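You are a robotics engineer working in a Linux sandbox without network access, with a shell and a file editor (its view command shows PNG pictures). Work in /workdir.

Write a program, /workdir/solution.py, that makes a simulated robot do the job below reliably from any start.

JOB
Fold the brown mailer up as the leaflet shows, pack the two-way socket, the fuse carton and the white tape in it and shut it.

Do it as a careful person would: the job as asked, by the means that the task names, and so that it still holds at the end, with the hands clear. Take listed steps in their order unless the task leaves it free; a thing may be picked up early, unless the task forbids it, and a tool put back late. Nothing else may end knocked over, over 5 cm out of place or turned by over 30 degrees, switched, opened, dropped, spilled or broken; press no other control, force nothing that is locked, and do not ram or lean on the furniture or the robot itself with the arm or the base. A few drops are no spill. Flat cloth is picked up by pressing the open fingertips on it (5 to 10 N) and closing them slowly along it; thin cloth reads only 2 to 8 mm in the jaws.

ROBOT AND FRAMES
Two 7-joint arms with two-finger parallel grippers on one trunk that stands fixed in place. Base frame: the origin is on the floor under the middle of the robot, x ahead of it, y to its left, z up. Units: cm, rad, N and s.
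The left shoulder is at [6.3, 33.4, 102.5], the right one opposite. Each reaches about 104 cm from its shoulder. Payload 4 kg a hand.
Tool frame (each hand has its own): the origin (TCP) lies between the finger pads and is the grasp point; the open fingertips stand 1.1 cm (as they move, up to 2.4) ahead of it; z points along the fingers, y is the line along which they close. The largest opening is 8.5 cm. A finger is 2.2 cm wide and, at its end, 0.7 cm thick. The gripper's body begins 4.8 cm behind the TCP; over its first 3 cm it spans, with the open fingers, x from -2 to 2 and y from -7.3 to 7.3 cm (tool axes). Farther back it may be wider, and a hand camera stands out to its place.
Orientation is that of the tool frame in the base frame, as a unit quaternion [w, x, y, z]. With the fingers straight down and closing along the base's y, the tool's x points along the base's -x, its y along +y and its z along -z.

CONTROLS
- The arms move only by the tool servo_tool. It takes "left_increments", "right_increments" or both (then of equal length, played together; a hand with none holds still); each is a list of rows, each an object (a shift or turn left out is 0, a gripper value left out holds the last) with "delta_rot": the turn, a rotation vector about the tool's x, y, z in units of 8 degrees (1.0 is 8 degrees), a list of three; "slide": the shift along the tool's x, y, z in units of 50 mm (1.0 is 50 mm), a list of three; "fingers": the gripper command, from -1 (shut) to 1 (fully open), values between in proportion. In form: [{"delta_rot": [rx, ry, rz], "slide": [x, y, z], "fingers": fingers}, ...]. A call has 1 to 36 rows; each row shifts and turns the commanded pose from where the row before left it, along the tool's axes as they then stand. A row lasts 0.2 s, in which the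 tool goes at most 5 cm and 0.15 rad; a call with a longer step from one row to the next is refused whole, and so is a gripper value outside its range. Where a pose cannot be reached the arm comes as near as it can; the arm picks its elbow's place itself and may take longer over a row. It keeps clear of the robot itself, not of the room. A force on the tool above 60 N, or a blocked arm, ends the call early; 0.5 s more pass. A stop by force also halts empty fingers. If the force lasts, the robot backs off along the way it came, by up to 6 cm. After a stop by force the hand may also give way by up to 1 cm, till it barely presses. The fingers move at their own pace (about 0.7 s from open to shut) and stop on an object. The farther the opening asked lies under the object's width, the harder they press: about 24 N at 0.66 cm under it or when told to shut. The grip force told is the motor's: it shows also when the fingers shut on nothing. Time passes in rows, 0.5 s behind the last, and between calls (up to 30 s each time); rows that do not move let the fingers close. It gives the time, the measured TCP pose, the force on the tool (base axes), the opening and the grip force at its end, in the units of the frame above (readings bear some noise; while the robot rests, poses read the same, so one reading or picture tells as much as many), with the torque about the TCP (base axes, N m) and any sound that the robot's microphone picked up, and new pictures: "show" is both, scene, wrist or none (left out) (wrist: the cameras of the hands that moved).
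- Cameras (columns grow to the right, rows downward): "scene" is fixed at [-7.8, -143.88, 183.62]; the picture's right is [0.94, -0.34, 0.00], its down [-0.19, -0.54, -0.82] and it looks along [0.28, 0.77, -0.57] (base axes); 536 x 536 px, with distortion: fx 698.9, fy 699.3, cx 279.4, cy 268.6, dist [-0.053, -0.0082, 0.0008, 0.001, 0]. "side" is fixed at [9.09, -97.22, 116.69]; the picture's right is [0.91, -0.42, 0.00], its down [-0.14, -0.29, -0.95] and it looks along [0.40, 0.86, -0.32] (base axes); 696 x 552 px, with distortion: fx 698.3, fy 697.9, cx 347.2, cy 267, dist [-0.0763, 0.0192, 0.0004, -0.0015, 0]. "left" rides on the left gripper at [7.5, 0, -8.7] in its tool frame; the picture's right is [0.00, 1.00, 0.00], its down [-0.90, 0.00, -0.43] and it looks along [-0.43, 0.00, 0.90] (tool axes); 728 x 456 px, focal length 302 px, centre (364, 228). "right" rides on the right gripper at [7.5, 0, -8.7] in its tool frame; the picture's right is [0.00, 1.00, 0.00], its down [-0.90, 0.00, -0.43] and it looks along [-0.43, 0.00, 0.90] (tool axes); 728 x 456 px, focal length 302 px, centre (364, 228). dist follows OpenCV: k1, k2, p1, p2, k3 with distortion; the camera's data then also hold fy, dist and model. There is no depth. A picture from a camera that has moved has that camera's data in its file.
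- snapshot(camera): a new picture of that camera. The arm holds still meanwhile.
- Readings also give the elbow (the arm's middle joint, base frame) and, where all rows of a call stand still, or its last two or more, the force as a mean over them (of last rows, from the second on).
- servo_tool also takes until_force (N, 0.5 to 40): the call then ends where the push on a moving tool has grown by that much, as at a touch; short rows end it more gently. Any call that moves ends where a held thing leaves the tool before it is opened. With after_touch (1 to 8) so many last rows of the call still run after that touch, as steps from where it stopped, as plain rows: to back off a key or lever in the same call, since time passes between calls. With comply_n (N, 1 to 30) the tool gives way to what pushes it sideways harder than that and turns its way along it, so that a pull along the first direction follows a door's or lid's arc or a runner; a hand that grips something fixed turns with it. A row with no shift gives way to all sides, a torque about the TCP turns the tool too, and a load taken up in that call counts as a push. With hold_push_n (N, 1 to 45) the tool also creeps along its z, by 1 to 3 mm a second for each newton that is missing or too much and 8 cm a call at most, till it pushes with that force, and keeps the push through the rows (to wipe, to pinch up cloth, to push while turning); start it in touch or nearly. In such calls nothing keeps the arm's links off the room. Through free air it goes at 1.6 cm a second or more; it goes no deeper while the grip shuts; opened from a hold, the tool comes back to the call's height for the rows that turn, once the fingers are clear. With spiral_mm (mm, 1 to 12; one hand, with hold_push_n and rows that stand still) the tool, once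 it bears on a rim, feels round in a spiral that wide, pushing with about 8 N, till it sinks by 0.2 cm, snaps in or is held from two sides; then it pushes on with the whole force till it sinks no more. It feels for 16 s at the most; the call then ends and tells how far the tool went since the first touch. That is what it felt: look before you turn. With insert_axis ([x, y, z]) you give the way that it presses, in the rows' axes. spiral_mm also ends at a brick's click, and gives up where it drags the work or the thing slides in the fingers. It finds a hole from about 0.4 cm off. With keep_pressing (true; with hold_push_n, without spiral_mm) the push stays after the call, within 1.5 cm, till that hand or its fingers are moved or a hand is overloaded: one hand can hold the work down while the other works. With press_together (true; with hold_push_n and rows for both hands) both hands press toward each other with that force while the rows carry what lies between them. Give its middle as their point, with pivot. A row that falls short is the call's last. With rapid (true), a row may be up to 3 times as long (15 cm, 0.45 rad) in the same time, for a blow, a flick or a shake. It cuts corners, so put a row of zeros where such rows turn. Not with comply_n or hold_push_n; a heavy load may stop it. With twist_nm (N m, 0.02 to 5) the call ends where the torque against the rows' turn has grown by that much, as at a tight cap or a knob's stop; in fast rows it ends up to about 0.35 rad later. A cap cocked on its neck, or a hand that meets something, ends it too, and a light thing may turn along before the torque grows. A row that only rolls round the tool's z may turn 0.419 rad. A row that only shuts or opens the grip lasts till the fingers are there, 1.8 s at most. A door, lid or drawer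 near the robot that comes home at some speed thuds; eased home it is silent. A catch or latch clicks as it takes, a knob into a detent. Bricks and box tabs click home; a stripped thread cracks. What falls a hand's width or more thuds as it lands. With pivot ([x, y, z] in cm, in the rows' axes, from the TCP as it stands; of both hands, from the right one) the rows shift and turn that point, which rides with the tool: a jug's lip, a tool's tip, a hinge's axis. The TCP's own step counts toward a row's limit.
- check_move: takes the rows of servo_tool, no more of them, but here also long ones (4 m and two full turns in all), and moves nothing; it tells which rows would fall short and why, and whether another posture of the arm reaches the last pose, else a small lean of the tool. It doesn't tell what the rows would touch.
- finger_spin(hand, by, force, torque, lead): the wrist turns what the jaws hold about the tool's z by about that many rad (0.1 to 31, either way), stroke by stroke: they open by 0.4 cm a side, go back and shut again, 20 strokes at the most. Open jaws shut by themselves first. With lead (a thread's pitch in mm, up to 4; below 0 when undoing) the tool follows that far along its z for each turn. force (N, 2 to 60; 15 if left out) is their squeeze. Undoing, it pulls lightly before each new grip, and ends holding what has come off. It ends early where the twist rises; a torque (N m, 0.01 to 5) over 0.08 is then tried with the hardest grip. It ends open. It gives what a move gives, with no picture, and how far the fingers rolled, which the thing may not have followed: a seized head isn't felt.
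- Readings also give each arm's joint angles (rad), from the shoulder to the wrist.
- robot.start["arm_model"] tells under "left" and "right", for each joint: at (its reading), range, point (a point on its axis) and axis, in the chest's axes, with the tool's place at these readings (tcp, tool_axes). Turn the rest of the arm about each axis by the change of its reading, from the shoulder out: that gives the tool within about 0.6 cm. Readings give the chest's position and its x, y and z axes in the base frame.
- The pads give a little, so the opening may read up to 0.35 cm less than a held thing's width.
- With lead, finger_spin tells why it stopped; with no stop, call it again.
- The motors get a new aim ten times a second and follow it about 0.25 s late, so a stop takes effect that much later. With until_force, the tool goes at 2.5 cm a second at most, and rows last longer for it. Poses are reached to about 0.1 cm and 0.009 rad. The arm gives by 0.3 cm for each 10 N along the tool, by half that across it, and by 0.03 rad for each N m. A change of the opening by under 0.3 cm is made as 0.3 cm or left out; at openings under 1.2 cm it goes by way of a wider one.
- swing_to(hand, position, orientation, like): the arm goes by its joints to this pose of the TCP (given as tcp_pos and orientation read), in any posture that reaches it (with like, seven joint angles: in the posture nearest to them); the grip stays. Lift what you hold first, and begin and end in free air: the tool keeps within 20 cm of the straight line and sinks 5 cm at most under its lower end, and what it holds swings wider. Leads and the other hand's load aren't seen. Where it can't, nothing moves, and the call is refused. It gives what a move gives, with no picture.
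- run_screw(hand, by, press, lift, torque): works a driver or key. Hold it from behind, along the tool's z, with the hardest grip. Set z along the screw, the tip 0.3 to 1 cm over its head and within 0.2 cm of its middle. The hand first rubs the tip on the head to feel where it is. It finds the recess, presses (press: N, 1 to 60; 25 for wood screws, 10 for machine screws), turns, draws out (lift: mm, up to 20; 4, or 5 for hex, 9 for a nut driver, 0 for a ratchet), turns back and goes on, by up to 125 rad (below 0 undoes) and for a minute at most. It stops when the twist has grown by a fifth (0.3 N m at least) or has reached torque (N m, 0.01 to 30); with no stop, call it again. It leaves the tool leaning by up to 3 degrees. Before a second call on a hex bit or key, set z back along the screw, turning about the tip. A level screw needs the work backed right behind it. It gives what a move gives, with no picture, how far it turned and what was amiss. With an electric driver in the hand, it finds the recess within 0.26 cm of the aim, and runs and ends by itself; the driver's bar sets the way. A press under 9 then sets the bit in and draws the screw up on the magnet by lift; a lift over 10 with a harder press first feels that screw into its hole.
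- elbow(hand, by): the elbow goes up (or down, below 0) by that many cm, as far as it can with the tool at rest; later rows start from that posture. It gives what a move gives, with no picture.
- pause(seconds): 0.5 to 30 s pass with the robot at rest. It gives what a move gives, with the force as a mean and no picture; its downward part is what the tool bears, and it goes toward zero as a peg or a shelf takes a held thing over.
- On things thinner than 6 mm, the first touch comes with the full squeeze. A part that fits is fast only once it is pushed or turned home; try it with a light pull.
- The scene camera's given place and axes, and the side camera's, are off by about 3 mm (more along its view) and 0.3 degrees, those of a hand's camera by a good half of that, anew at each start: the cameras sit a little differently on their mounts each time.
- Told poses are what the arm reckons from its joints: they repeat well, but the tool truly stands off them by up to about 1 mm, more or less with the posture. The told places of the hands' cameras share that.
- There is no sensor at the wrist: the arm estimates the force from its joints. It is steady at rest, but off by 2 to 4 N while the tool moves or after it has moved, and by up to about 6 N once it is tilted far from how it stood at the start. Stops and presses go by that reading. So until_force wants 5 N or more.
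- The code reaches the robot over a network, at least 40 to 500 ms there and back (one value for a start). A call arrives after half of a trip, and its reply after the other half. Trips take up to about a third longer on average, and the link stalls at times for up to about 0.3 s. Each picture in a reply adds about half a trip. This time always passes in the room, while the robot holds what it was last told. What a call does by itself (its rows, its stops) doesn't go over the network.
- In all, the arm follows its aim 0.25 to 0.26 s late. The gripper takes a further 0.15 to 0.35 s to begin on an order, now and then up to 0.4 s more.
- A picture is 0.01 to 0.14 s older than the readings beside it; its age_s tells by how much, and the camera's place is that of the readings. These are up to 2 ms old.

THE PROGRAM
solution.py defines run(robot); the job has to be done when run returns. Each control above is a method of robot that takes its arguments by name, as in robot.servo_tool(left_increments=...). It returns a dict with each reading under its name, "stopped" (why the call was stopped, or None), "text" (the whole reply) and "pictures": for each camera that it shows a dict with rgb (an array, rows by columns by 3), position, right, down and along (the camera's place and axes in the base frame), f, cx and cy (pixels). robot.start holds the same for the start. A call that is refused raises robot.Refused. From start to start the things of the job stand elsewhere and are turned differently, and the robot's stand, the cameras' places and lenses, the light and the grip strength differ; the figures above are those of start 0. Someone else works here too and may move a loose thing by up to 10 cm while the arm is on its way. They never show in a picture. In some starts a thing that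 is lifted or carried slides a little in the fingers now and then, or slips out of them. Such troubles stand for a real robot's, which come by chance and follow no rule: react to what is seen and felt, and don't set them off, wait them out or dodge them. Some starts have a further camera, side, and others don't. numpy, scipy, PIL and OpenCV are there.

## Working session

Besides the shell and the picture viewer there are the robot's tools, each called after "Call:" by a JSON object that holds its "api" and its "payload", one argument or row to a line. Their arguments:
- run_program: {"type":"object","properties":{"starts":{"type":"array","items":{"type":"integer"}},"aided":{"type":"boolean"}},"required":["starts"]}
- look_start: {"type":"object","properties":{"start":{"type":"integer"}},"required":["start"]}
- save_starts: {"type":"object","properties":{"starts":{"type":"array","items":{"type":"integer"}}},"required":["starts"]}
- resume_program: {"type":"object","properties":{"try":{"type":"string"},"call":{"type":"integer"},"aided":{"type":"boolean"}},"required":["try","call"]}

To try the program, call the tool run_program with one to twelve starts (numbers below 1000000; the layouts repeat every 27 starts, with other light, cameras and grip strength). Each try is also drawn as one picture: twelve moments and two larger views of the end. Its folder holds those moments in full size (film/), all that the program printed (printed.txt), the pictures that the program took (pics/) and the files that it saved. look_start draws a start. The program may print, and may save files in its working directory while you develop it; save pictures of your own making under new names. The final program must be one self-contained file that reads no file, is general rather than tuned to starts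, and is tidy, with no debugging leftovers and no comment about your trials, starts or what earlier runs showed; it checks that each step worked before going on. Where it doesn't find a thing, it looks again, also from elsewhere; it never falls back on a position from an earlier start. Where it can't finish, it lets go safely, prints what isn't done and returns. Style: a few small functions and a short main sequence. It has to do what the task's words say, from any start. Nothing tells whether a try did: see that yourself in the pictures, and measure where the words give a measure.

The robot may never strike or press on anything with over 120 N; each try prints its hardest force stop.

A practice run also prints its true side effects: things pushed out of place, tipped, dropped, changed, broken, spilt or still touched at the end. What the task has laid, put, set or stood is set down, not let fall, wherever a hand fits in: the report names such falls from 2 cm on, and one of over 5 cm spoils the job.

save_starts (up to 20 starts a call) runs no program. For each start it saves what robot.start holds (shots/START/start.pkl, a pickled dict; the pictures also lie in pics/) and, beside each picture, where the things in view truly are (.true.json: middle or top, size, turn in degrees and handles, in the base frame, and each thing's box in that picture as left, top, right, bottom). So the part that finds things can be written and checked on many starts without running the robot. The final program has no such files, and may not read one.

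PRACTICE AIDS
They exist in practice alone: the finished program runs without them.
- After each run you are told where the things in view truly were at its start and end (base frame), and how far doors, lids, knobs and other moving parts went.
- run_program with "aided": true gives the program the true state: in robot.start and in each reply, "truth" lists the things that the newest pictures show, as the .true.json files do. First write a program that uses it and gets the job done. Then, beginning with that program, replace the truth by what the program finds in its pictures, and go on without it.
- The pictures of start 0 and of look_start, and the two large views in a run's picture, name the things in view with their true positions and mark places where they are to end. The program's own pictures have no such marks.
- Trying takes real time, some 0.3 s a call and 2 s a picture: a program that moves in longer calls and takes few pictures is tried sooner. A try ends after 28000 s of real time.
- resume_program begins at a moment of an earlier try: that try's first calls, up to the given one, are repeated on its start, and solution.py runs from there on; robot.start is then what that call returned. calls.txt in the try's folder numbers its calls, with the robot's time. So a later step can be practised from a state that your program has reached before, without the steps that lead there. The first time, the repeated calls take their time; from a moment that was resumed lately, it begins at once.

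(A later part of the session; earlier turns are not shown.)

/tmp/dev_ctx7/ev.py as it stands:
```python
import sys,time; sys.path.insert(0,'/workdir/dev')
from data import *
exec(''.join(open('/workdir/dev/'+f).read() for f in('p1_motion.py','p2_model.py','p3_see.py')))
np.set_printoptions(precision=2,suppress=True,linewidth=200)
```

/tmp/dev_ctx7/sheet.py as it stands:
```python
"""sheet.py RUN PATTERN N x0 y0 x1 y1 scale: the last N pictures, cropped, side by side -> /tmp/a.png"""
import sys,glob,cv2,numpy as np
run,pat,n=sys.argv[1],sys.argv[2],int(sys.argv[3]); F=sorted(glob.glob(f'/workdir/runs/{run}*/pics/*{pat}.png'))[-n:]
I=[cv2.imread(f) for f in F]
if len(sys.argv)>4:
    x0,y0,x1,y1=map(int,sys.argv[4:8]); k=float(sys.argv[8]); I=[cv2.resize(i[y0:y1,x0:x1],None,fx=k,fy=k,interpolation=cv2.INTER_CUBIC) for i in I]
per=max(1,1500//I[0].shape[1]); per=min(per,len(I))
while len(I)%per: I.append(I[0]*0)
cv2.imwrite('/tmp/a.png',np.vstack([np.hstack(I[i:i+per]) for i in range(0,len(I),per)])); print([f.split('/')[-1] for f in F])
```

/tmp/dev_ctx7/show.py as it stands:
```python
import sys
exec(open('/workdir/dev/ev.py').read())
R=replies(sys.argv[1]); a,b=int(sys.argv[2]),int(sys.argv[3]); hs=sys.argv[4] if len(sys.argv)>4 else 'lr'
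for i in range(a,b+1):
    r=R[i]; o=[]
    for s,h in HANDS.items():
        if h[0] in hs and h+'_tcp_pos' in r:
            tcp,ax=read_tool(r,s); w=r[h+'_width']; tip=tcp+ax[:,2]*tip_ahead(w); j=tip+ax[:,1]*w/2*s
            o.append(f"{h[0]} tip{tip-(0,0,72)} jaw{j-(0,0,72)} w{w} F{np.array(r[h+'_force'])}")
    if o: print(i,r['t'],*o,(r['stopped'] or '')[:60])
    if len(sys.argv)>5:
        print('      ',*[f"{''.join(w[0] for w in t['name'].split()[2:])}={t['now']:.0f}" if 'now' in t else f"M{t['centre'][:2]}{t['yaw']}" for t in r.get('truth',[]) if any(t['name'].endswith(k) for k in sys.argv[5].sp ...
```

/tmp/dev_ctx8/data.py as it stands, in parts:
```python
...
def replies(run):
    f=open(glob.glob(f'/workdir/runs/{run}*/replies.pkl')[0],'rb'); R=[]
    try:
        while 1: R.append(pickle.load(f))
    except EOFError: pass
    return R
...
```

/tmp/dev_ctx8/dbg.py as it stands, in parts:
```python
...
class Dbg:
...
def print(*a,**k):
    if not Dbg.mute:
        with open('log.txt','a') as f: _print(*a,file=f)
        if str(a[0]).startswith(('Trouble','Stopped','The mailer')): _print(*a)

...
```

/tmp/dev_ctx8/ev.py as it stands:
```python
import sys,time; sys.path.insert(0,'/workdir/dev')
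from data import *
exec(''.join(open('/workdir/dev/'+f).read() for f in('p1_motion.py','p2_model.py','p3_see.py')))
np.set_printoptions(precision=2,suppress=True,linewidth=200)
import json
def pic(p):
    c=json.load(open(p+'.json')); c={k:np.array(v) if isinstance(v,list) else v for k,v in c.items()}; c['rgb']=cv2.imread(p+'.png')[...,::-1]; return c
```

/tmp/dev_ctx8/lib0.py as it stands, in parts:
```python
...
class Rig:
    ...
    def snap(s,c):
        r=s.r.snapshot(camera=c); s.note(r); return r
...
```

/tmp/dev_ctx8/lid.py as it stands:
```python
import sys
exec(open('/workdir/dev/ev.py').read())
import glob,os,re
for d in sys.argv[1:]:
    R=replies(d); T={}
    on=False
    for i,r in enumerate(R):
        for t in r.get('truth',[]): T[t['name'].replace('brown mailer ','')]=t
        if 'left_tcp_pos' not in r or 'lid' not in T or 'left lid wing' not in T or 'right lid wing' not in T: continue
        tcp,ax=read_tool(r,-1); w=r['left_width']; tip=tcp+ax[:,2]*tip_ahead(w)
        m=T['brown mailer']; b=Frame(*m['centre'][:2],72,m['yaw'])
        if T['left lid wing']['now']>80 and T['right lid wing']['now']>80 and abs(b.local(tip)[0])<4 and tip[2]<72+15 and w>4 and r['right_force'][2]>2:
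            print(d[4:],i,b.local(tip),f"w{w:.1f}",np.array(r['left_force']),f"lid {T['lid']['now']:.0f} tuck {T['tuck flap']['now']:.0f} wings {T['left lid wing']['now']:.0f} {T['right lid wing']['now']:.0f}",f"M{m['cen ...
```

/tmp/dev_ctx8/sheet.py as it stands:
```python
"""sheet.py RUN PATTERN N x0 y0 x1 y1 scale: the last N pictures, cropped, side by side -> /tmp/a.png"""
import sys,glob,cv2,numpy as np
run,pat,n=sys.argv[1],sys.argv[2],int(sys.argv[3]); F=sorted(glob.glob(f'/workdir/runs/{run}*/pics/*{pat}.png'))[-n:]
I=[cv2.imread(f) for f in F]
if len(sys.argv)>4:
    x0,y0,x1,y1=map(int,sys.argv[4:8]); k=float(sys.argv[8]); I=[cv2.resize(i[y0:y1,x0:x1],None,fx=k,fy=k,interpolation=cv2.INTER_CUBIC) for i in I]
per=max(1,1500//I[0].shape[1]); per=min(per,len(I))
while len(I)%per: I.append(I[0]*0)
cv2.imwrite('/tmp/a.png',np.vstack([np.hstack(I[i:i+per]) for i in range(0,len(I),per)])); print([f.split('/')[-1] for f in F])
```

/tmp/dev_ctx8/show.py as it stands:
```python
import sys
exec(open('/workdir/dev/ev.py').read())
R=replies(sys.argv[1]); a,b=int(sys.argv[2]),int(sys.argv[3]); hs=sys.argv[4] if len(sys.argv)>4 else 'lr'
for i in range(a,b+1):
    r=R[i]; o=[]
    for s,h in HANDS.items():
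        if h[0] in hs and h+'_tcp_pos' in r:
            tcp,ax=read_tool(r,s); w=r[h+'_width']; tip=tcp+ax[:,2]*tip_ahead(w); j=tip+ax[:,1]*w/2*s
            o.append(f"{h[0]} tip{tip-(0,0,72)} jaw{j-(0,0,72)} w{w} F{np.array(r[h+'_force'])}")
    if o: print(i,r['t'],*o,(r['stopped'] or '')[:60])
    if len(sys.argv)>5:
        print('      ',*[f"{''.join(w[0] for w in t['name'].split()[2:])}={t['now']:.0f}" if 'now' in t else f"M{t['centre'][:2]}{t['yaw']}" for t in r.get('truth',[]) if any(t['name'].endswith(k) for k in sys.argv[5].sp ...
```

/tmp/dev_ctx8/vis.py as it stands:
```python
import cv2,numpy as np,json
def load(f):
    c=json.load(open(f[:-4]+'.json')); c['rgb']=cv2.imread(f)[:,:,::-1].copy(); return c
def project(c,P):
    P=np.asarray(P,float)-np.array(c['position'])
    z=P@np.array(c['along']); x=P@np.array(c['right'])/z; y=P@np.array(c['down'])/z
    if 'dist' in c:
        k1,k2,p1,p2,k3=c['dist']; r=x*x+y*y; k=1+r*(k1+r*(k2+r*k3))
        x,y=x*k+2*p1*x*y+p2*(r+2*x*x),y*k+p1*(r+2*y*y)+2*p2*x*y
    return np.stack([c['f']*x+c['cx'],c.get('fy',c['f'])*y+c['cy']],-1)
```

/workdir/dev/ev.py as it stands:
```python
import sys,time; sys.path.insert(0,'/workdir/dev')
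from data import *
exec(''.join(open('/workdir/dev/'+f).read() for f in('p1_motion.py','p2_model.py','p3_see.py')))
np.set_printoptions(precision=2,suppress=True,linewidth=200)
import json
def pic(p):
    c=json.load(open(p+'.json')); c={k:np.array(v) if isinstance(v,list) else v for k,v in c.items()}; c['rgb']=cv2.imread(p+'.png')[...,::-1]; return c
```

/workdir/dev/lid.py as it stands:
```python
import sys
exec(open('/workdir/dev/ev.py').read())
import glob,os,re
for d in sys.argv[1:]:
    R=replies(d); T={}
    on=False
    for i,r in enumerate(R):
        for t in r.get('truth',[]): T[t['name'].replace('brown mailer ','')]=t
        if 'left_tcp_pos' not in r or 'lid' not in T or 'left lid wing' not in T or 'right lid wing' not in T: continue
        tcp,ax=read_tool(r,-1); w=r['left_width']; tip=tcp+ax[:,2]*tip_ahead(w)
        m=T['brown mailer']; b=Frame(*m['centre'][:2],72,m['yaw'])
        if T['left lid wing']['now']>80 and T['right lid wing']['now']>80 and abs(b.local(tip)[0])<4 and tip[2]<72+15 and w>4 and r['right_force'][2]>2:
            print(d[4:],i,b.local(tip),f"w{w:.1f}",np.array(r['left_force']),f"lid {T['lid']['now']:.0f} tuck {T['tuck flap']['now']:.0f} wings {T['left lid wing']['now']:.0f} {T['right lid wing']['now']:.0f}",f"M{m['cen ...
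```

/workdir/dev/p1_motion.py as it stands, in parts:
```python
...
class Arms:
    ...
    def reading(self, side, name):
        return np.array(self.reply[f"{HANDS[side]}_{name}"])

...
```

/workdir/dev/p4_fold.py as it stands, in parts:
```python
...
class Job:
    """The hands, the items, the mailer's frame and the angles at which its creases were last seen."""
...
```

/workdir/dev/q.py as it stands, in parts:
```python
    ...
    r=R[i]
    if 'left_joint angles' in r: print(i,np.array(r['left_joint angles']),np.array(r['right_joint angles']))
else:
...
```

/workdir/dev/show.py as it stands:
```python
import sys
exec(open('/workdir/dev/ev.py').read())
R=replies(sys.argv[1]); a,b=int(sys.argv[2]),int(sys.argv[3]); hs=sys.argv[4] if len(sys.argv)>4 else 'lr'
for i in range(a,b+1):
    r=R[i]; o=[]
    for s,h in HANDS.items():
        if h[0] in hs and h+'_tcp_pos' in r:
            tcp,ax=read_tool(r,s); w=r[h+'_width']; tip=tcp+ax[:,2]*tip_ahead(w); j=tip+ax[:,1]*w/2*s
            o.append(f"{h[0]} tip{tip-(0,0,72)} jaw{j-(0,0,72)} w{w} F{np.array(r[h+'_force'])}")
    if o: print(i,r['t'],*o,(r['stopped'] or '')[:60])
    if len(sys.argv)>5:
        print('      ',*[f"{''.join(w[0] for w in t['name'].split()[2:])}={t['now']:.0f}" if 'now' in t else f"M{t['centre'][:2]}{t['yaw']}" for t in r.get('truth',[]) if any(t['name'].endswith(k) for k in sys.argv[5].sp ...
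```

```bash
cd /workdir; grep -v "pick\|find_spot\|put_in\|look_for\|in hand" runs/056_start21/log.txt | cut -c1-170 | tail -12; python3 dev/show.py 056_start21 106 114 lr "mailer,front wall" | sed 's/ tip\[[^]]*\]//g' | cut -c1-180; grep -h "^pinch" runs/056*/log.txt | cut -c1-150; python3 dev/lid.py 056_start29 056_start33 | cut -c1-120
```

```text
#56 read_scene (50.8,10.8,145) e(-0.15,0.15,0.0) edge 32 two-(58.5,-30.2,258) fuse(73.0,-25.1,206) whit(68.1,37.5,-10)
#64 slide_blank (50.8,10.8,-215)(44.0,-0.0,-90)(47.8,7.5,-174)
#76 read_scene (47.8,7.7,-174) e(-0.05,0.15,-0.4) edge 32 two-(58.5,-30.2,258) fuse(73.0,-25.1,206) whit(68.2,37.4,-10)
#85 slide_blank (47.8,7.7,-174)(44.0,-0.0,-90)(44.0,-0.0,-90)
#97 read_scene (43.4,0.1,-92) e(-0.10,0.10,0.4) edge 32 two-(58.5,-30.2,258) fuse(73.0,-25.1,206) whit(68.2,37.5,-10)
Trouble: stopped in row 9 (left hand): the force on the tool passed its limit at 60 N (the readings are from after the stop); the commanded pose is now the measured one
#116 LOOK BAD lid:0 front:2 rfe:7 lfe:2 0.96 fit  e(-0.10,0.05,-0.2) box  e(-0.10,0.05,-0.2) M(0.0,0.0) y0 
prise 1.55 0.00
#143 LOOK BAD lid:0 front:2 rfe:8 lfe:2 0.96 fit  e(-0.06,0.08,0.0) box  e(-0.06,0.08,0.0) M(0.1,-0.4) y0 
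prise 1.11 -0.01
#170 LOOK BAD lid:0 front:6 rfe:2 lfe:-3 0.96 fit  e(-0.11,0.05,-0.2) box  e(-0.11,0.05,-0.2) M(-0.0,-0.2) y0 
Stopped: the card does not stay as it should. Not done: fold the front wall, fold the back wall, fold the right ears, fold the left ears, fold the right wall, fold the le
106 225.7 r jaw[31.62 -2.16  0.01] w8.52 F[0.  0.6 0.4] l jaw[46.65  5.95  0.68] w8.52 F[-0.5  0.2  0.2] stopped in row 9 (left hand): the force on the tool passed i
       M[43.7, 0.0]-91.0 fw=-0
107 228.4 r jaw[31.26 -2.24  9.07] w8.52 F[-0.7  1.5  0.1] l jaw[46.65  5.91  0.67] w8.52 F[-0.3 -0.4 -0.6] 
       M[43.7, 0.0]-91.0 fw=-0
108 230.0 r jaw[31.27 -2.25  9.04] w8.52 F[-0.6  1.5  0. ] l jaw[46.51  5.83  8.69] w8.52 F[ 0.3  0.3 -0.8] 
       M[43.7, 0.0]-91.0 fw=-0
109 236.0 r jaw[ 39.62 -26.8   12.06] w0.0 F[-0.1 -0.9  0.2] l jaw[46.51  5.83  8.71] w8.52 F[-0.2 -0.2 -0.6] 
       M[43.7, 0.0]-91.0 fw=-0
110 240.6 r jaw[ 39.6  -26.83  12.05] w0.0 F[ 0.2 -0.8  0. ] l jaw[41.13 27.08 11.81] w0.0 F[ 1.  -0.1 -0.4] 
       M[43.7, 0.0]-91.0
111 246.5 r jaw[ 42.68 -20.95  27.88] w0.0 F[ 0.1 -0.4 -1.2] l jaw[43.81 21.11 27.97] w0.0 F[ 1.1 -0.3 -0.9] 
       M[43.7, 0.0]-91.0
       M[43.7, 0.0]-91.0
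       M[43.7, 0.0]-91.0
114 249.7 r jaw[ 42.76 -20.92  28.  ] w0.0 F[ 0.4 -0.6 -1.4] l jaw[43.84 21.11 27.99] w0.0 F[ 0.6  0.  -1.2] 
       M[43.7, 0.0]-91.0
pinch 1.2 M(-0.0,0.0) y-1 bw=87 fw=90 lbe=85 lfe=88 rbe=90 rfe=90 riw=127 row=90 rwt=46
pinch 1.15 M(0.1,-0.2) y0 bw=88 fw=90 lbe=90 lfe=90 liw=126 low=90 lwt=49 rbe=90 rfe=90 riw=91 row=90
pinch 1.09 M(-0.2,-0.0) y-1 bw=88 fw=91 lbe=85 lfe=89 rbe=90 rfe=90 riw=124 row=90 rwt=52
pinch 1.12 M(0.2,0.0) y0 bw=88 fw=91 lbe=90 lfe=90 liw=126 low=90 lwt=50 rfe=90 riw=90 row=90 rwt=90
pinch 1.1 M(-0.2,0.2) y-0 bw=88 fw=89 lbe=84 lfe=89 rbe=90 rfe=90 riw=125 row=90 rwt=51
pinch 0.61 M(0.3,0.2) y-0 bw=89 fw=89 lbe=85 lfe=87 lwt=-2 rbe=90 rfe=90 riw=93 row=90 rwt=86
pinch 0.42 M(1.1,-0.0) y-2 bw=89 fw=88 lbe=84 lfe=85 rbe=90 rfe=90 riw=94 row=90 rwt=86
pinch 1.75 M(0.2,0.2) y0 bw=89 fw=89 lbe=89 lfe=89 liw=84 low=89 lwt=83 rfe=90 riw=94 row=90 rwt=86
pinch 1.04 M(-0.1,-0.0) y0 bw=88 fw=89 lbe=86 lfe=87 rbe=90 rfe=90 riw=124 row=90 rwt=53
pinch 1.2 M(0.1,-0.1) y0 bw=88 fw=90 lbe=90 lfe=90 liw=128 low=91 lwt=46 rbe=90 rfe=90 riw=93 row=90
start29 419 [-1.18  2.   13.85] w8.5 [ 1.8 -1.4 -0.1] lid 2 tuck 62 wings 91 92 M[53.1, -0.2]-90.0 
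start29 420 [-1.1  -3.52 13.65] w8.5 [ 3.8 -1.2  3.4] lid 42 tuck 62 wings 91 92 M[52.3, 0.1]-86.0 
start29 421 [-1.05 -2.32 11.55] w6.7 [ 1.  -2.2  1.8] lid 44 tuck 77 wings 91 92 M[52.3, 0.1]-86.0 
start29 422 [-0.88 -0.9  10.48] w4.2 [ 0.  -1.7  2.1] lid 43 tuck 128 wings 91 92 M[52.3, 0.1]-86.0 
start29 423 [-0.88 -1.66  8.39] w4.2 [-1.1 -1.1  3.7] lid 59 tuck 130 wings 91 92 M[52.3, 0.1]-86.0 
start29 424 [-1.07 -3.86  9.73] w7.5 [ 3.1 -1.4  2.8] lid 59 tuck 74 wings 91 92 M[52.3, 0.1]-86.0 
start29 425 [-1.1  -4.52  6.82] w7.6 [ 2.9 -1.7  6.4] lid 85 tuck 63 wings 91 92 M[52.3, 0.1]-86.0 
start29 426 [-1.1  -4.55  6.8 ] w7.6 [ 2.6 -1.8  6.1] lid 85 tuck 62 wings 91 92 M[52.3, 0.1]-86.0 
start29 427 [-1.16 -4.67 12.36] w7.5 [ 1.8 -1.8 -0.8] lid 53 tuck 62 wings 91 92 M[52.3, 0.1]-86.0 
start29 449 [-1.    2.01 13.83] w8.5 [ 2.2 -0.9  0.1] lid 52 tuck 62 wings 91 92 M[52.3, 0.1]-86.0 
start29 450 [-0.98 -4.31 13.54] w8.5 [ 1.5 -3.4 -0.6] lid 52 tuck 62 wings 91 92 M[52.3, 0.1]-86.0 
start29 451 [-1.04 -3.02 11.66] w6.8 [ 2.5 -0.2 -0.3] lid 52 tuck 62 wings 91 92 M[52.3, 0.1]-86.0 
start29 452 [-1.01 -1.69 10.42] w4.1 [-1.3 -0.4  1.2] lid 56 tuck 116 wings 91 92 M[52.3, 0.1]-86.0 
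start29 453 [-1.   -2.46  8.26] w4.1 [-1.  -1.1  1.9] lid 70 tuck 116 wings 91 92 M[52.3, 0.1]-86.0 
start29 454 [-1.04 -4.87  9.64] w7.6 [ 1.1 -1.7 -0.4] lid 69 tuck 103 wings 91 92 M[52.4, 0.1]-86.0 
start29 455 [-0.97 -5.57  6.55] w7.6 [ 1.9 -1.5  0.6] lid 90 tuck 90 wings 91 92 M[52.4, 0.1]-86.0 
start29 456 [-0.98 -5.57  6.55] w7.6 [ 1.9 -1.4  0.3] lid 90 tuck 90 wings 91 92 M[52.4, 0.1]-86.0 
start29 457 [-0.99 -5.58 12.51] w7.6 [ 0.6 -1.3 -0.2] lid 90 tuck 90 wings 91 92 M[52.4, 0.1]-86.0 
start33 497 [-1.16  2.08 13.84] w8.5 [-1.   1.2  0.3] lid 1 tuck 66 wings 93 92 M[53.0, -1.1]-90.0 
start33 498 [-0.91 -2.99 13.67] w8.5 [1.2 2.1 3.4] lid 40 tuck 66 wings 92 92 M[51.8, -0.7]-83.0 
start33 499 [-0.92 -1.66 11.65] w6.8 [-1.9  1.   1.7] lid 40 tuck 88 wings 92 92 M[51.7, -0.7]-83.0 
start33 500 [-0.75 -0.23 10.42] w4.1 [1.2 1.  2.2] lid 40 tuck 137 wings 92 92 M[51.7, -0.7]-83.0 
start33 501 [-0.71 -1.02  8.34] w4.1 [-0.6  0.4  3.7] lid 58 tuck 137 wings 92 92 M[51.7, -0.7]-83.0 
start33 502 [-1.07 -3.3   9.59] w7.4 [0.4 0.2 2.8] lid 58 tuck 79 wings 92 92 M[51.7, -0.7]-83.0 
start33 503 [-1.05 -3.84  6.83] w7.6 [1.1 0.4 8.8] lid 85 tuck 65 wings 92 92 M[51.7, -0.6]-83.0 
start33 527 [-1.    1.78 13.7 ] w8.5 [0.7 2.4 0.6] lid 52 tuck 64 wings 92 92 M[51.6, -0.4]-83.0 
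start33 528 [-1.06 -4.61 13.4 ] w8.5 [-0.7  3.8  0.6] lid 52 tuck 64 wings 92 92 M[51.6, -0.4]-83.0 
start33 529 [-1.04 -3.31 11.64] w6.8 [-0.1  2.  -1.6] lid 52 tuck 64 wings 92 92 M[51.6, -0.4]-82.0 
start33 530 [-1.   -1.95 10.43] w4.2 [-2.8 -0.8  0.7] lid 54 tuck 113 wings 92 92 M[51.6, -0.4]-83.0 
start33 531 [-1.02 -2.67  8.29] w4.2 [-0.2 -0.3  1.5] lid 66 tuck 114 wings 92 92 M[51.6, -0.4]-83.0 
start33 532 [-1.03 -4.96  9.68] w7.6 [-0.3  1.6  2. ] lid 66 tuck 104 wings 92 92 M[51.6, -0.4]-83.0 
start33 533 [-0.96 -5.69  6.53] w7.6 [-1.   2.8  3.7] lid 90 tuck 90 wings 92 92 M[51.6, -0.4]-83.0 
start33 534 [-0.97 -5.67  6.53] w7.6 [-1.   3.   3.3] lid 90 tuck 90 wings 92 92 M[51.6, -0.4]-83.0 
start33 535 [-1.   -5.65 12.54] w7.6 [ 0.5  1.3 -0.1] lid 90 tuck 90 wings 92 92 M[51.6, -0.4]-83.0 
```

```bash
cd /workdir; python3 dev/show.py 056_start21 103 106 lr | sed 's/ tip\[[^]]*\]//g' | cut -c1-120;  python3 dev/show.py 056_start21 122 128 lr "mailer" | sed 's/ tip\[[^]]*\]//g' | cut -c1-120; python3 - <<'E'
import sys
exec(open('/workdir/dev/ev.py').read())
R=replies('056_start21')
for i in (105,106,125): print(i,R[i]['left_joint angles'],R[i]['right_joint angles'],R[i]['left_elbow'],R[i]['right_elbow'])
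print(R[106]['text'][:600])
E
ls runs/056_start21/film; python3 dev/sheet.py 056_start21 "left" 1 150 0 450 330 2.4
```

```text
103 219.7 r jaw[ 35.37 -26.67  12.06] w8.52 F[-0.4 -0.5 -1.3] l jaw[46.58  5.88  0.61] w8.56 F[-4.6  2.9 22.1] 
104 220.7 r jaw[ 35.38 -26.67  12.05] w8.52 F[-0.3 -0.6 -1.1] l jaw[46.58  5.89  0.6 ] w8.56 F[-1.   0.8 21.2] 
105 223.3 r jaw[30.16 -2.15  0.81] w8.52 F[0.  0.7 0. ] l jaw[46.58  5.9   0.6 ] w8.56 F[-1.1  0.8 20.8] 
106 225.7 r jaw[31.62 -2.16  0.01] w8.52 F[0.  0.6 0.4] l jaw[46.65  5.95  0.68] w8.52 F[-0.5  0.2  0.2] stopped in row 
122 276.7 r jaw[ 35.82 -26.77  12.03] w8.48 F[ 1.2 -0.2 -0.6] l jaw[46.73  5.84  0.61] w8.56 F[-3.7  5.9 21.7] 
       M[43.7, 0.0]-91.0
123 277.7 r jaw[ 35.83 -26.78  12.02] w8.48 F[ 1.3 -0.2 -0.6] l jaw[46.71  5.86  0.6 ] w8.56 F[ 0.4  0.4 19.5] 
       M[43.7, 0.0]-91.0
124 280.3 r jaw[30.31 -2.32  0.78] w8.48 F[-1.6 -0.7  0.4] l jaw[46.72  5.86  0.6 ] w8.56 F[ 0.4  0.1 19.7] 
       M[43.7, 0.0]-91.0
125 282.9 r jaw[30.01 -2.38 -0.12] w8.56 F[-38.8   1.2   9.1] l jaw[46.72  5.87  0.6 ] w8.56 F[ 1.4 -0.2 18.6] 
       M[43.7, 0.0]-91.0
126 289.1 r jaw[32.06 -2.42  3.37] w8.48 F[-0.1  0.2  0.6] l jaw[46.72  5.86  0.59] w8.56 F[ 0.5  0.3 19.7] 
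       M[43.7, 0.0]-91.0
127 292.9 r jaw[32.07 -2.43  3.36] w8.48 F[-0.1  0.2  0.6] l jaw[46.72  5.87  0.59] w8.56 F[ 0.5  0.5 19.7] 
       M[43.7, 0.0]-91.0
128 295.1 r jaw[28.74 -2.3   3.46] w8.48 F[ 0.4 -0.2 -0.9] l jaw[46.72  5.87  0.59] w8.56 F[ 0.6  0.6 19.5] 
       M[43.7, 0.0]-91.0
105 [0.482, 1.079, -0.127, 1.194, -0.084, 1.196, -0.492] [1.051, 0.738, 0.276, 2.009, -0.36, 0.398, -2.117] [39.08, 16.31, 122.39] [20.58, -8.6, 133.49]
106 [0.483, 1.08, -0.126, 1.187, -0.082, 1.206, -0.496] [0.997, 0.77, 0.255, 1.969, -0.367, 0.41, -2.079] [39.08, 16.31, 122.39] [22.41, -8.59, 132.6]
125 [0.412, 1.098, -0.276, 1.183, 0.052, 1.196, -0.586] [0.944, 0.759, 0.141, 1.991, -0.168, 0.379, -2.271] [40.5, 18.61, 121.81] [23.41, -9.8, 133.0]
t: 225.7
left_tcp_pos: [46.95, 1.68, 73.68]
left_orientation: [-0.004, 0.982, -0.011, -0.187]
left_force: [-0.5, 0.2, 0.2]
left_torque: [0.03, -0.04, -0.04]
left_width: 8.52
left_grip_force: 0.1
left_joint angles: [0.483, 1.08, -0.126, 1.187, -0.082, 1.206, -0.496]
left_elbow: [39.08, 16.31, 122.39]
right_tcp_pos: [35.82, -2.29, 73.3]
right_orientation: [0.017, -0.696, 0.717, -0.015]
right_force: [0.0, 0.6, 0.4]
right_torque: [-0.18, -0.05, 0.11]
right_width: 8.52
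right_grip_force: 0.1
right_joint angles: [0.997, 0.77, 0.255, 1.969, -0.367, 0.41, -2.079]
right_elbow: [22.41, -8.59, 132.6]
righ
00_0s.png
01_27s.png
02_56s.png
03_80s.png
04_105s.png
05_134s.png
06_176s.png
07_211s.png
08_263s.png
09_309s.png
10_385s.png
11_444s.png
['203_left.png']
```

View /tmp/a.png

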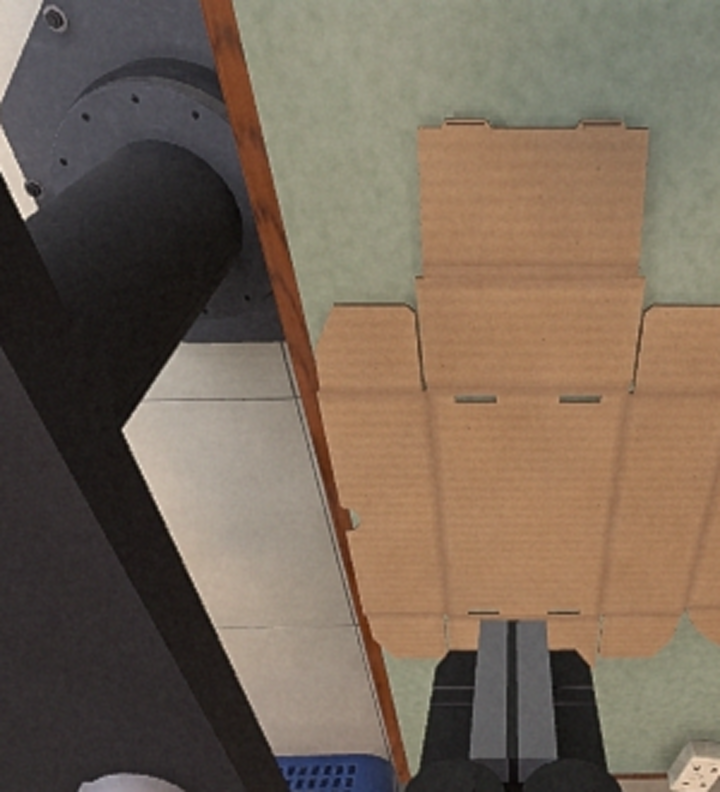

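```bash
cd /workdir; python3 dev/prs.py 056_start3 056_start29 | cut -c4-150; grep -n "LOOK\|prise\|pinch\|Trouble" runs/056_start33/log.txt | sed -n 8,20p | cut -c1-130; grep -ho "edge [0-9]*" runs/05[56]*/log.txt | uniq | tr '\n' ' '; ls dev/*.pkl /tmp/*.pkl 2>/dev/null; head -30 dev/maps.py
```

```text
_start32 218 r [22.85 -0.6   0.02] [  0.  -11.8   4.1] [19.38 -0.62  5.47] [-0.6 -2.4  1.2]  -0  13  51 |   0   0  25
_start32 258 l [-22.85  -0.61   0.01] [-0.1 10.6  6.3] [-19.5   -0.71   5.55] [0.4 3.3 5.4]  -0  11  50 |   0  -1  24
_start33 196 r [22.85 -0.83 -0.04] [  1.7 -12.6   7.1] [19.41 -0.91  5.44] [-0.4 -2.8  3.2]  -0  12  52 |   0   0  26
_start33 236 l [-23.14  -1.11   0.01] [ 1.3 14.9  3.9] [-19.47  -1.     5.36] [ 0.7  2.  -0.4]   0  -2   6 |   0  -2   6
_start33 264 l [-23.02  -1.2    0.01] [-1.4 13.7  8.8] [-19.44  -1.07   5.44] [1.  6.1 0.3]  13  15  28 |   0  -0  12
_start33 292 l [-22.94  -1.15   0.01] [ 1.1 12.9  3.9] [-19.48  -1.14   5.4 ] [-0.7  4.4  0.7]  12  13  33 |   0  -0  14
_start35 267 r [22.88 -0.76 -0.01] [  1.2 -13.4   3. ] [19.33 -0.81  5.44] [ 0.1 -3.1  2.7]  -0  12  52 |   0   0  26
_start35 307 l [-22.88  -0.63   0.  ] [-1.4 15.1  6.8] [-19.41  -0.67   5.47] [-0.1  3.6  2. ]  -0  12  52 |   0   0  26
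_start29 195 r [22.82 -0.99  0.02] [  2.3 -13.4   5.9] [19.12 -1.04  5.36] [ 1.2 -1.3  0.9]   6  11  47 |   0   0  22
_start29 235 l [-22.91  -0.81  -0.02] [ 3.6 11.7  4.5] [-19.24  -0.88   5.36] [ 2.2 -0.1 -0.9]   6  11  45 |   0   0  22
15:pinch 1.1 M(-0.2,0.2) y-0 bw=88 fw=89 lbe=84 lfe=89 rbe=90 rfe=90 riw=125 row=90 rwt=51
18:#225 LOOK ok lid:-16 ro:94 rt:90 ri:90 0.97 fit  e(-0.17,-0.09,0.4) box  e(-0.17,-0.09,0.4) M(-0.4,0.3) y-0 lbe=84 lfe=89 lwing
19:prise -0.05 -0.06
20:pinch 0.61 M(0.3,0.2) y-0 bw=89 fw=89 lbe=85 lfe=87 lwt=-2 rbe=90 rfe=90 riw=93 row=90 rwt=86
21:Trouble: the fingers missed the side wall
22:#253 LOOK BAD lid:-15 lo:1 lt:7 li:-1 0.96 fit  e(-0.11,0.10,1.0) box  e(-0.11,0.10,1.0) M(0.3,0.2) y-0 lfe=87 liw=5 lwing=-4 l
23:prise -0.14 -0.05
24:pinch 0.42 M(1.1,-0.0) y-2 bw=89 fw=88 lbe=84 lfe=85 rbe=90 rfe=90 riw=94 row=90 rwt=86
25:Trouble: the fingers missed the side wall
26:#281 LOOK BAD lid:-16 lo:5 lt:7 li:-2 0.96 fit  e(-0.15,0.16,0.6) box  e(-0.15,0.16,0.6) M(0.7,-0.6) y-5 lfe=85 liw=11 lwing=-4
27:prise -0.18 -0.03
28:pinch 1.75 M(0.2,0.2) y0 bw=89 fw=89 lbe=89 lfe=89 liw=84 low=89 lwt=83 rfe=90 riw=94 row=90 rwt=86
31:#321 LOOK ok lid:-13 lo:94 lt:90 li:90 0.95 fit  e(-0.16,-0.15,-0.0) box  e(-0.16,-0.15,-0.0) M(0.2,0.3) y0 lbe=90 lfe=90 liw=8
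edge 21 edge 32 edge 36 edge 32 edge 27 edge 26 edge 27 edge 36 edge 22 edge 36 edge 37 edge 36 /tmp/log_048_start0.pkl
/tmp/log_048_start4.pkl
/tmp/log_050_start0.pkl
/tmp/log_050_start4.pkl
/tmp/log_050_start7.pkl
/tmp/low.pkl
import sys,pickle; sys.path.insert(0,'/workdir/dev')
from vis import *
S=2.6
y,x=np.meshgrid(np.arange(70,-65,-1/S),np.arange(115,5,-1/S))
P=np.stack([x,y,x*0+72.0],-1)
tiles=[]
for s in range(27):
    d=pickle.load(open(f'shots/{s}/start.pkl','rb'))
    o=np.zeros(x.shape+(3,),np.uint8); good=np.zeros(x.shape,bool)
    for n in ('side','scene','left','right'):
        c=d['pictures'][n]; q=project(c,P).astype(np.float32)
        im=cv2.remap(c['rgb'],q[...,0],q[...,1],cv2.INTER_LINEAR).astype(int)
        front=((P-np.array(c['position']))@np.array(c['along']))>0.75*np.linalg.norm(P-np.array(c['position']),axis=-1)*(0.7 if n in('left','right') else 1)
        g=((im[...,1]>im[...,0]+2)&(im[...,1]>im[...,2]+8)|((im[...,0]>im[...,2]*1.45)&(im[...,0]>110)))&front
        m=(g&~good)|((im.sum(-1)>0)&front&(o.sum(-1)==0))
        o[m]=im[m]; good|=g
    o=o[:,:,::-1].copy()
    for X in (20,40,60,80): cv2.line(o,(0,int((115-X)*S)),(o.shape[1],int((115-X)*S)),(255,0,0),1)
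    for Y in (-40,0,40): cv2.line(o,(int((70-Y)*S),0),(int((70-Y)*S),o.shape[0]),(255,0,0),1)
    cv2.putText(o,str(s),(5,25),0,0.9,(0,0,255),2); tiles.append(o)
tiles+= [o*0]*3
cv2.imwrite('dev/m.png',np.vstack([np.hstack(tiles[i:i+5]) for i in range(0,30,5)]))
```

```bash
cd /workdir/dev; cat > t11.py <<'E'

_go=Job.go
def sgo(job,side,*poses,**k):
    if Dbg.n>=419 and len(poses)>4:
        for p in poses:
            _go(job,side,p,tag='p',**k); print('    R',job.arms.reading(1,'force'),job.arms.reading(-1,'torque'),job.arms.reading(-1,'joint angles'))
        snap(job.arms,'scene','side','right')
        raise SystemExit
    return _go(job,side,*poses,**k)
Job.go=sgo
E
R="'056_start29',419" ./all t11.py
```

```text
(no output)
```

Call:
{"api": "resume_program", "payload": {
  "try": "056_start29",
  "call": 419,
  "aided": true
}}

```text
start 29: the program ran to its end; ended at 1190 s after 10 calls; force stops 0; side effects: order box lid is still touched; order box right side is still touched; order box right roll is still touched; picture: runs/057_start29/film.png
truly, at the start (base frame, cm): brown mailer middle [42.0, -11.4, 72.1], turned -106.0 degrees; two-way socket middle [38.9, -41.6, 73.0], turned 117.0 degrees; brown mailer inside top [42.4, -11.6, 72.3], turned -106.0 degrees; fuse carton middle [53.1, -37.4, 72.9], turned -174.0 degrees; white tape middle [59.7, 2.7, 72.9], turned -115.0 degrees; brown mailer left front ear middle [37.0, 2.5, 72.1], turned to -0.0 degrees (shut 90.0, open 0.0); brown mailer left outer wall middle [45.6, 1.0, 72.1], turned to -0.0 degrees (shut 90.0, open 0.0); brown mailer front wall middle [33.6, -9.0, 72.1], turned to 0.0 degrees (shut 90.0, open 0.0); brown mailer left wall top middle [46.6,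 4.4, 72.1], turned to 0.0 degrees (shut 90.0, open 0.0); brown mailer left inner wall middle [47.5, 7.7, 72.1], turned to 0.0 degrees (shut 90.0, open 0.0); brown mailer left back ear middle [53.7, -2.3, 72.1], turned to 0.0 degrees (shut 90.0, open 0.0); brown mailer back wall middle [50.5, -13.9, 72.1], turned to -0.0 degrees (shut 90.0, open 0.0); brown mailer right front ear middle [30.4, -20.6, 72.1], turned to -0.0 degrees (shut 90.0, open 0.0); brown mailer right outer wall middle [38.4, -23.9, 72.1], turned to -0.0 degrees (shut 90.0, open 0.0); brown mailer right inner wall middle [36.5, -30.6, 72.1], turned to 0.0 degrees (shut 90.0, open 0.0); brown mailer left lid wing middle [61.9, -5.7, 72.1], turned to 0.0 degrees (shut 90.0, open 0.0)
truly, at the end (base frame, cm): brown mailer middle [52.4, 0.0, 72.1], turned -86.0 degrees; two-way socket middle [53.4, -5.8, 73.3], turned 2.0 degrees; brown mailer inside top [52.8, 0.1, 72.3], turned -86.0 degrees; fuse carton middle [52.8, 5.7, 73.2], turned 5.0 degrees; white tape middle [53.1, 0.0, 73.2], turned 76.0 degrees; brown mailer tuck flap middle [47.5, -0.3, 85.4], turned to 62.2 degrees (shut 90.0, open 0.0); brown mailer right lid wing middle [52.9, -8.6, 80.7], turned to 91.6 degrees (shut 90.0, open 0.0); brown mailer right wall top middle [53.0, -9.4, 78.5], turned to 87.9 degrees (shut 90.0, open 0.0); brown mailer right outer wall middle [53.0, -9.8, 75.3], turned to 90.2 degrees (shut 90.0, open 0.0); brown mailer right inner wall middle [53.0, -9.1, 75.4], turned to 91.4 degrees (shut 90.0, open 0.0); brown mailer right front ear middle [49.9, -9.7, 75.2], turned to 89.7 degrees (shut 90.0, open 0.0); brown mailer lid middle [54.1, 0.1, 82.3], turned to 43.6 degrees (shut 90.0, open 0.0); brown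 mailer right back ear middle [56.1, -9.3, 75.1], turned to 89.7 degrees (shut 90.0, open 0.0); brown mailer left lid wing middle [51.8, 8.7, 80.7], turned to 91.1 degrees (shut 90.0, open 0.0); brown mailer front wall middle [46.8, -0.3, 75.3], turned to 90.0 degrees (shut 90.0, open 0.0); brown mailer left wall top middle [51.8, 9.5, 78.5], turned to 87.1 degrees (shut 90.0, open 0.0)
truly, parts that move: brown mailer left front ear turns from 90 (shut) to 0 (open) degrees: -0 at the start, -44.8 to 148.7 on the way, 89.5 at the end; brown mailer left outer wall turns from 90 (shut) to 0 (open) degrees: -0 at the start, -0 to 90.5 on the way, 89.6 at the end; brown mailer front wall turns from 90 (shut) to 0 (open) degrees: 0 at the start, 0 to 151 on the way, 90 at the end; brown mailer left wall top turns from 90 (shut) to 0 (open) degrees: 0 at the start, 0 to 90 on the way, 87.1 at the end; brown mailer left inner wall turns from 90 (shut) to 0 (open) degrees: 0 at the start, 0 to 137.8 on the way, 92.1 at the end; brown mailer left back ear turns from 90 (shut) to 0 (open) degrees: 0 at the start, -45.4 to 144.2 on the way, 89.5 at the end; brown mailer back wall turns from 90 (shut) to 0 (open) degrees: -0 at the start, -0 to 152.4 on the way, 91 at the end; brown mailer right front ear turns from 90 (shut) to 0 (open) degrees: -0 at the start, -44.8 to 150.5 on the way, 89.7 at the end
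```

```bash
cd /workdir; cut -c1-200 runs/057*/log.txt; ls runs/057*/pics
```

```text
#420 p l e(-0.06,0.01,-0.01) F(1,4,0) bw=91 lid=6
    R [-1.   1.  18.2] [0.31 0.46 0.16] [ 0.67  0.78  0.15  1.28 -0.12  1.09 -2.08]
#421 p l e(-0.02,0.06,0.04) F(0,4,-1) lid=13
    R [-0.5  0.5 18.3] [0.13 0.29 0.02] [ 0.68  0.76  0.15  1.32 -0.12  1.07 -2.09]
#422 p l e(-0.01,0.02,0.06) F(1,4,0) lid=21
    R [-0.4  0.5 18.2] [0.34 0.09 0.18] [ 0.7   0.75  0.15  1.36 -0.12  1.04 -2.1 ]
#423 p l e(-0.08,0.09,-0.09) F(1,4,0) M(-0.1,-0.5) y3 lid=26
    R [-0.4  1.8 17.8] [0.27 0.09 0.21] [ 0.71  0.73  0.15  1.4  -0.12  1.02 -2.11]
#424 p l e(-0.03,-0.02,0.05) F(-0,4,1) M(-0.1,-0.6) y4 lid=31
    R [-0.2  2.9 17.5] [0.22 0.34 0.11] [ 0.65  0.79  0.12  1.28 -0.16  1.2  -2.06]
#425 p l e(0.06,0.06,0.14) F(-0,4,2) lid=37
    R [-0.1  2.8 17.4] [0.28 0.13 0.22] [ 0.6   0.87  0.09  1.13 -0.21  1.38 -2.04]
#426 p l e(0.11,-0.06,0.14) F(1,3,2) lid=44
    R [-0.1  2.5 17.6] [0.09 0.22 0.09] [ 0.55  0.96  0.07  0.98 -0.25  1.56 -2.03]
snap M(-0.1,-0.6) y4 fw=90 lwing=91 lwt=87 lid=44 rbe=90 rfe=90 riw=91 rwing=92 row=90 rwt=88 tuck=62
484_scene.json
484_scene.png
485_side.json
485_side.png
486_right.json
486_right.png
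```

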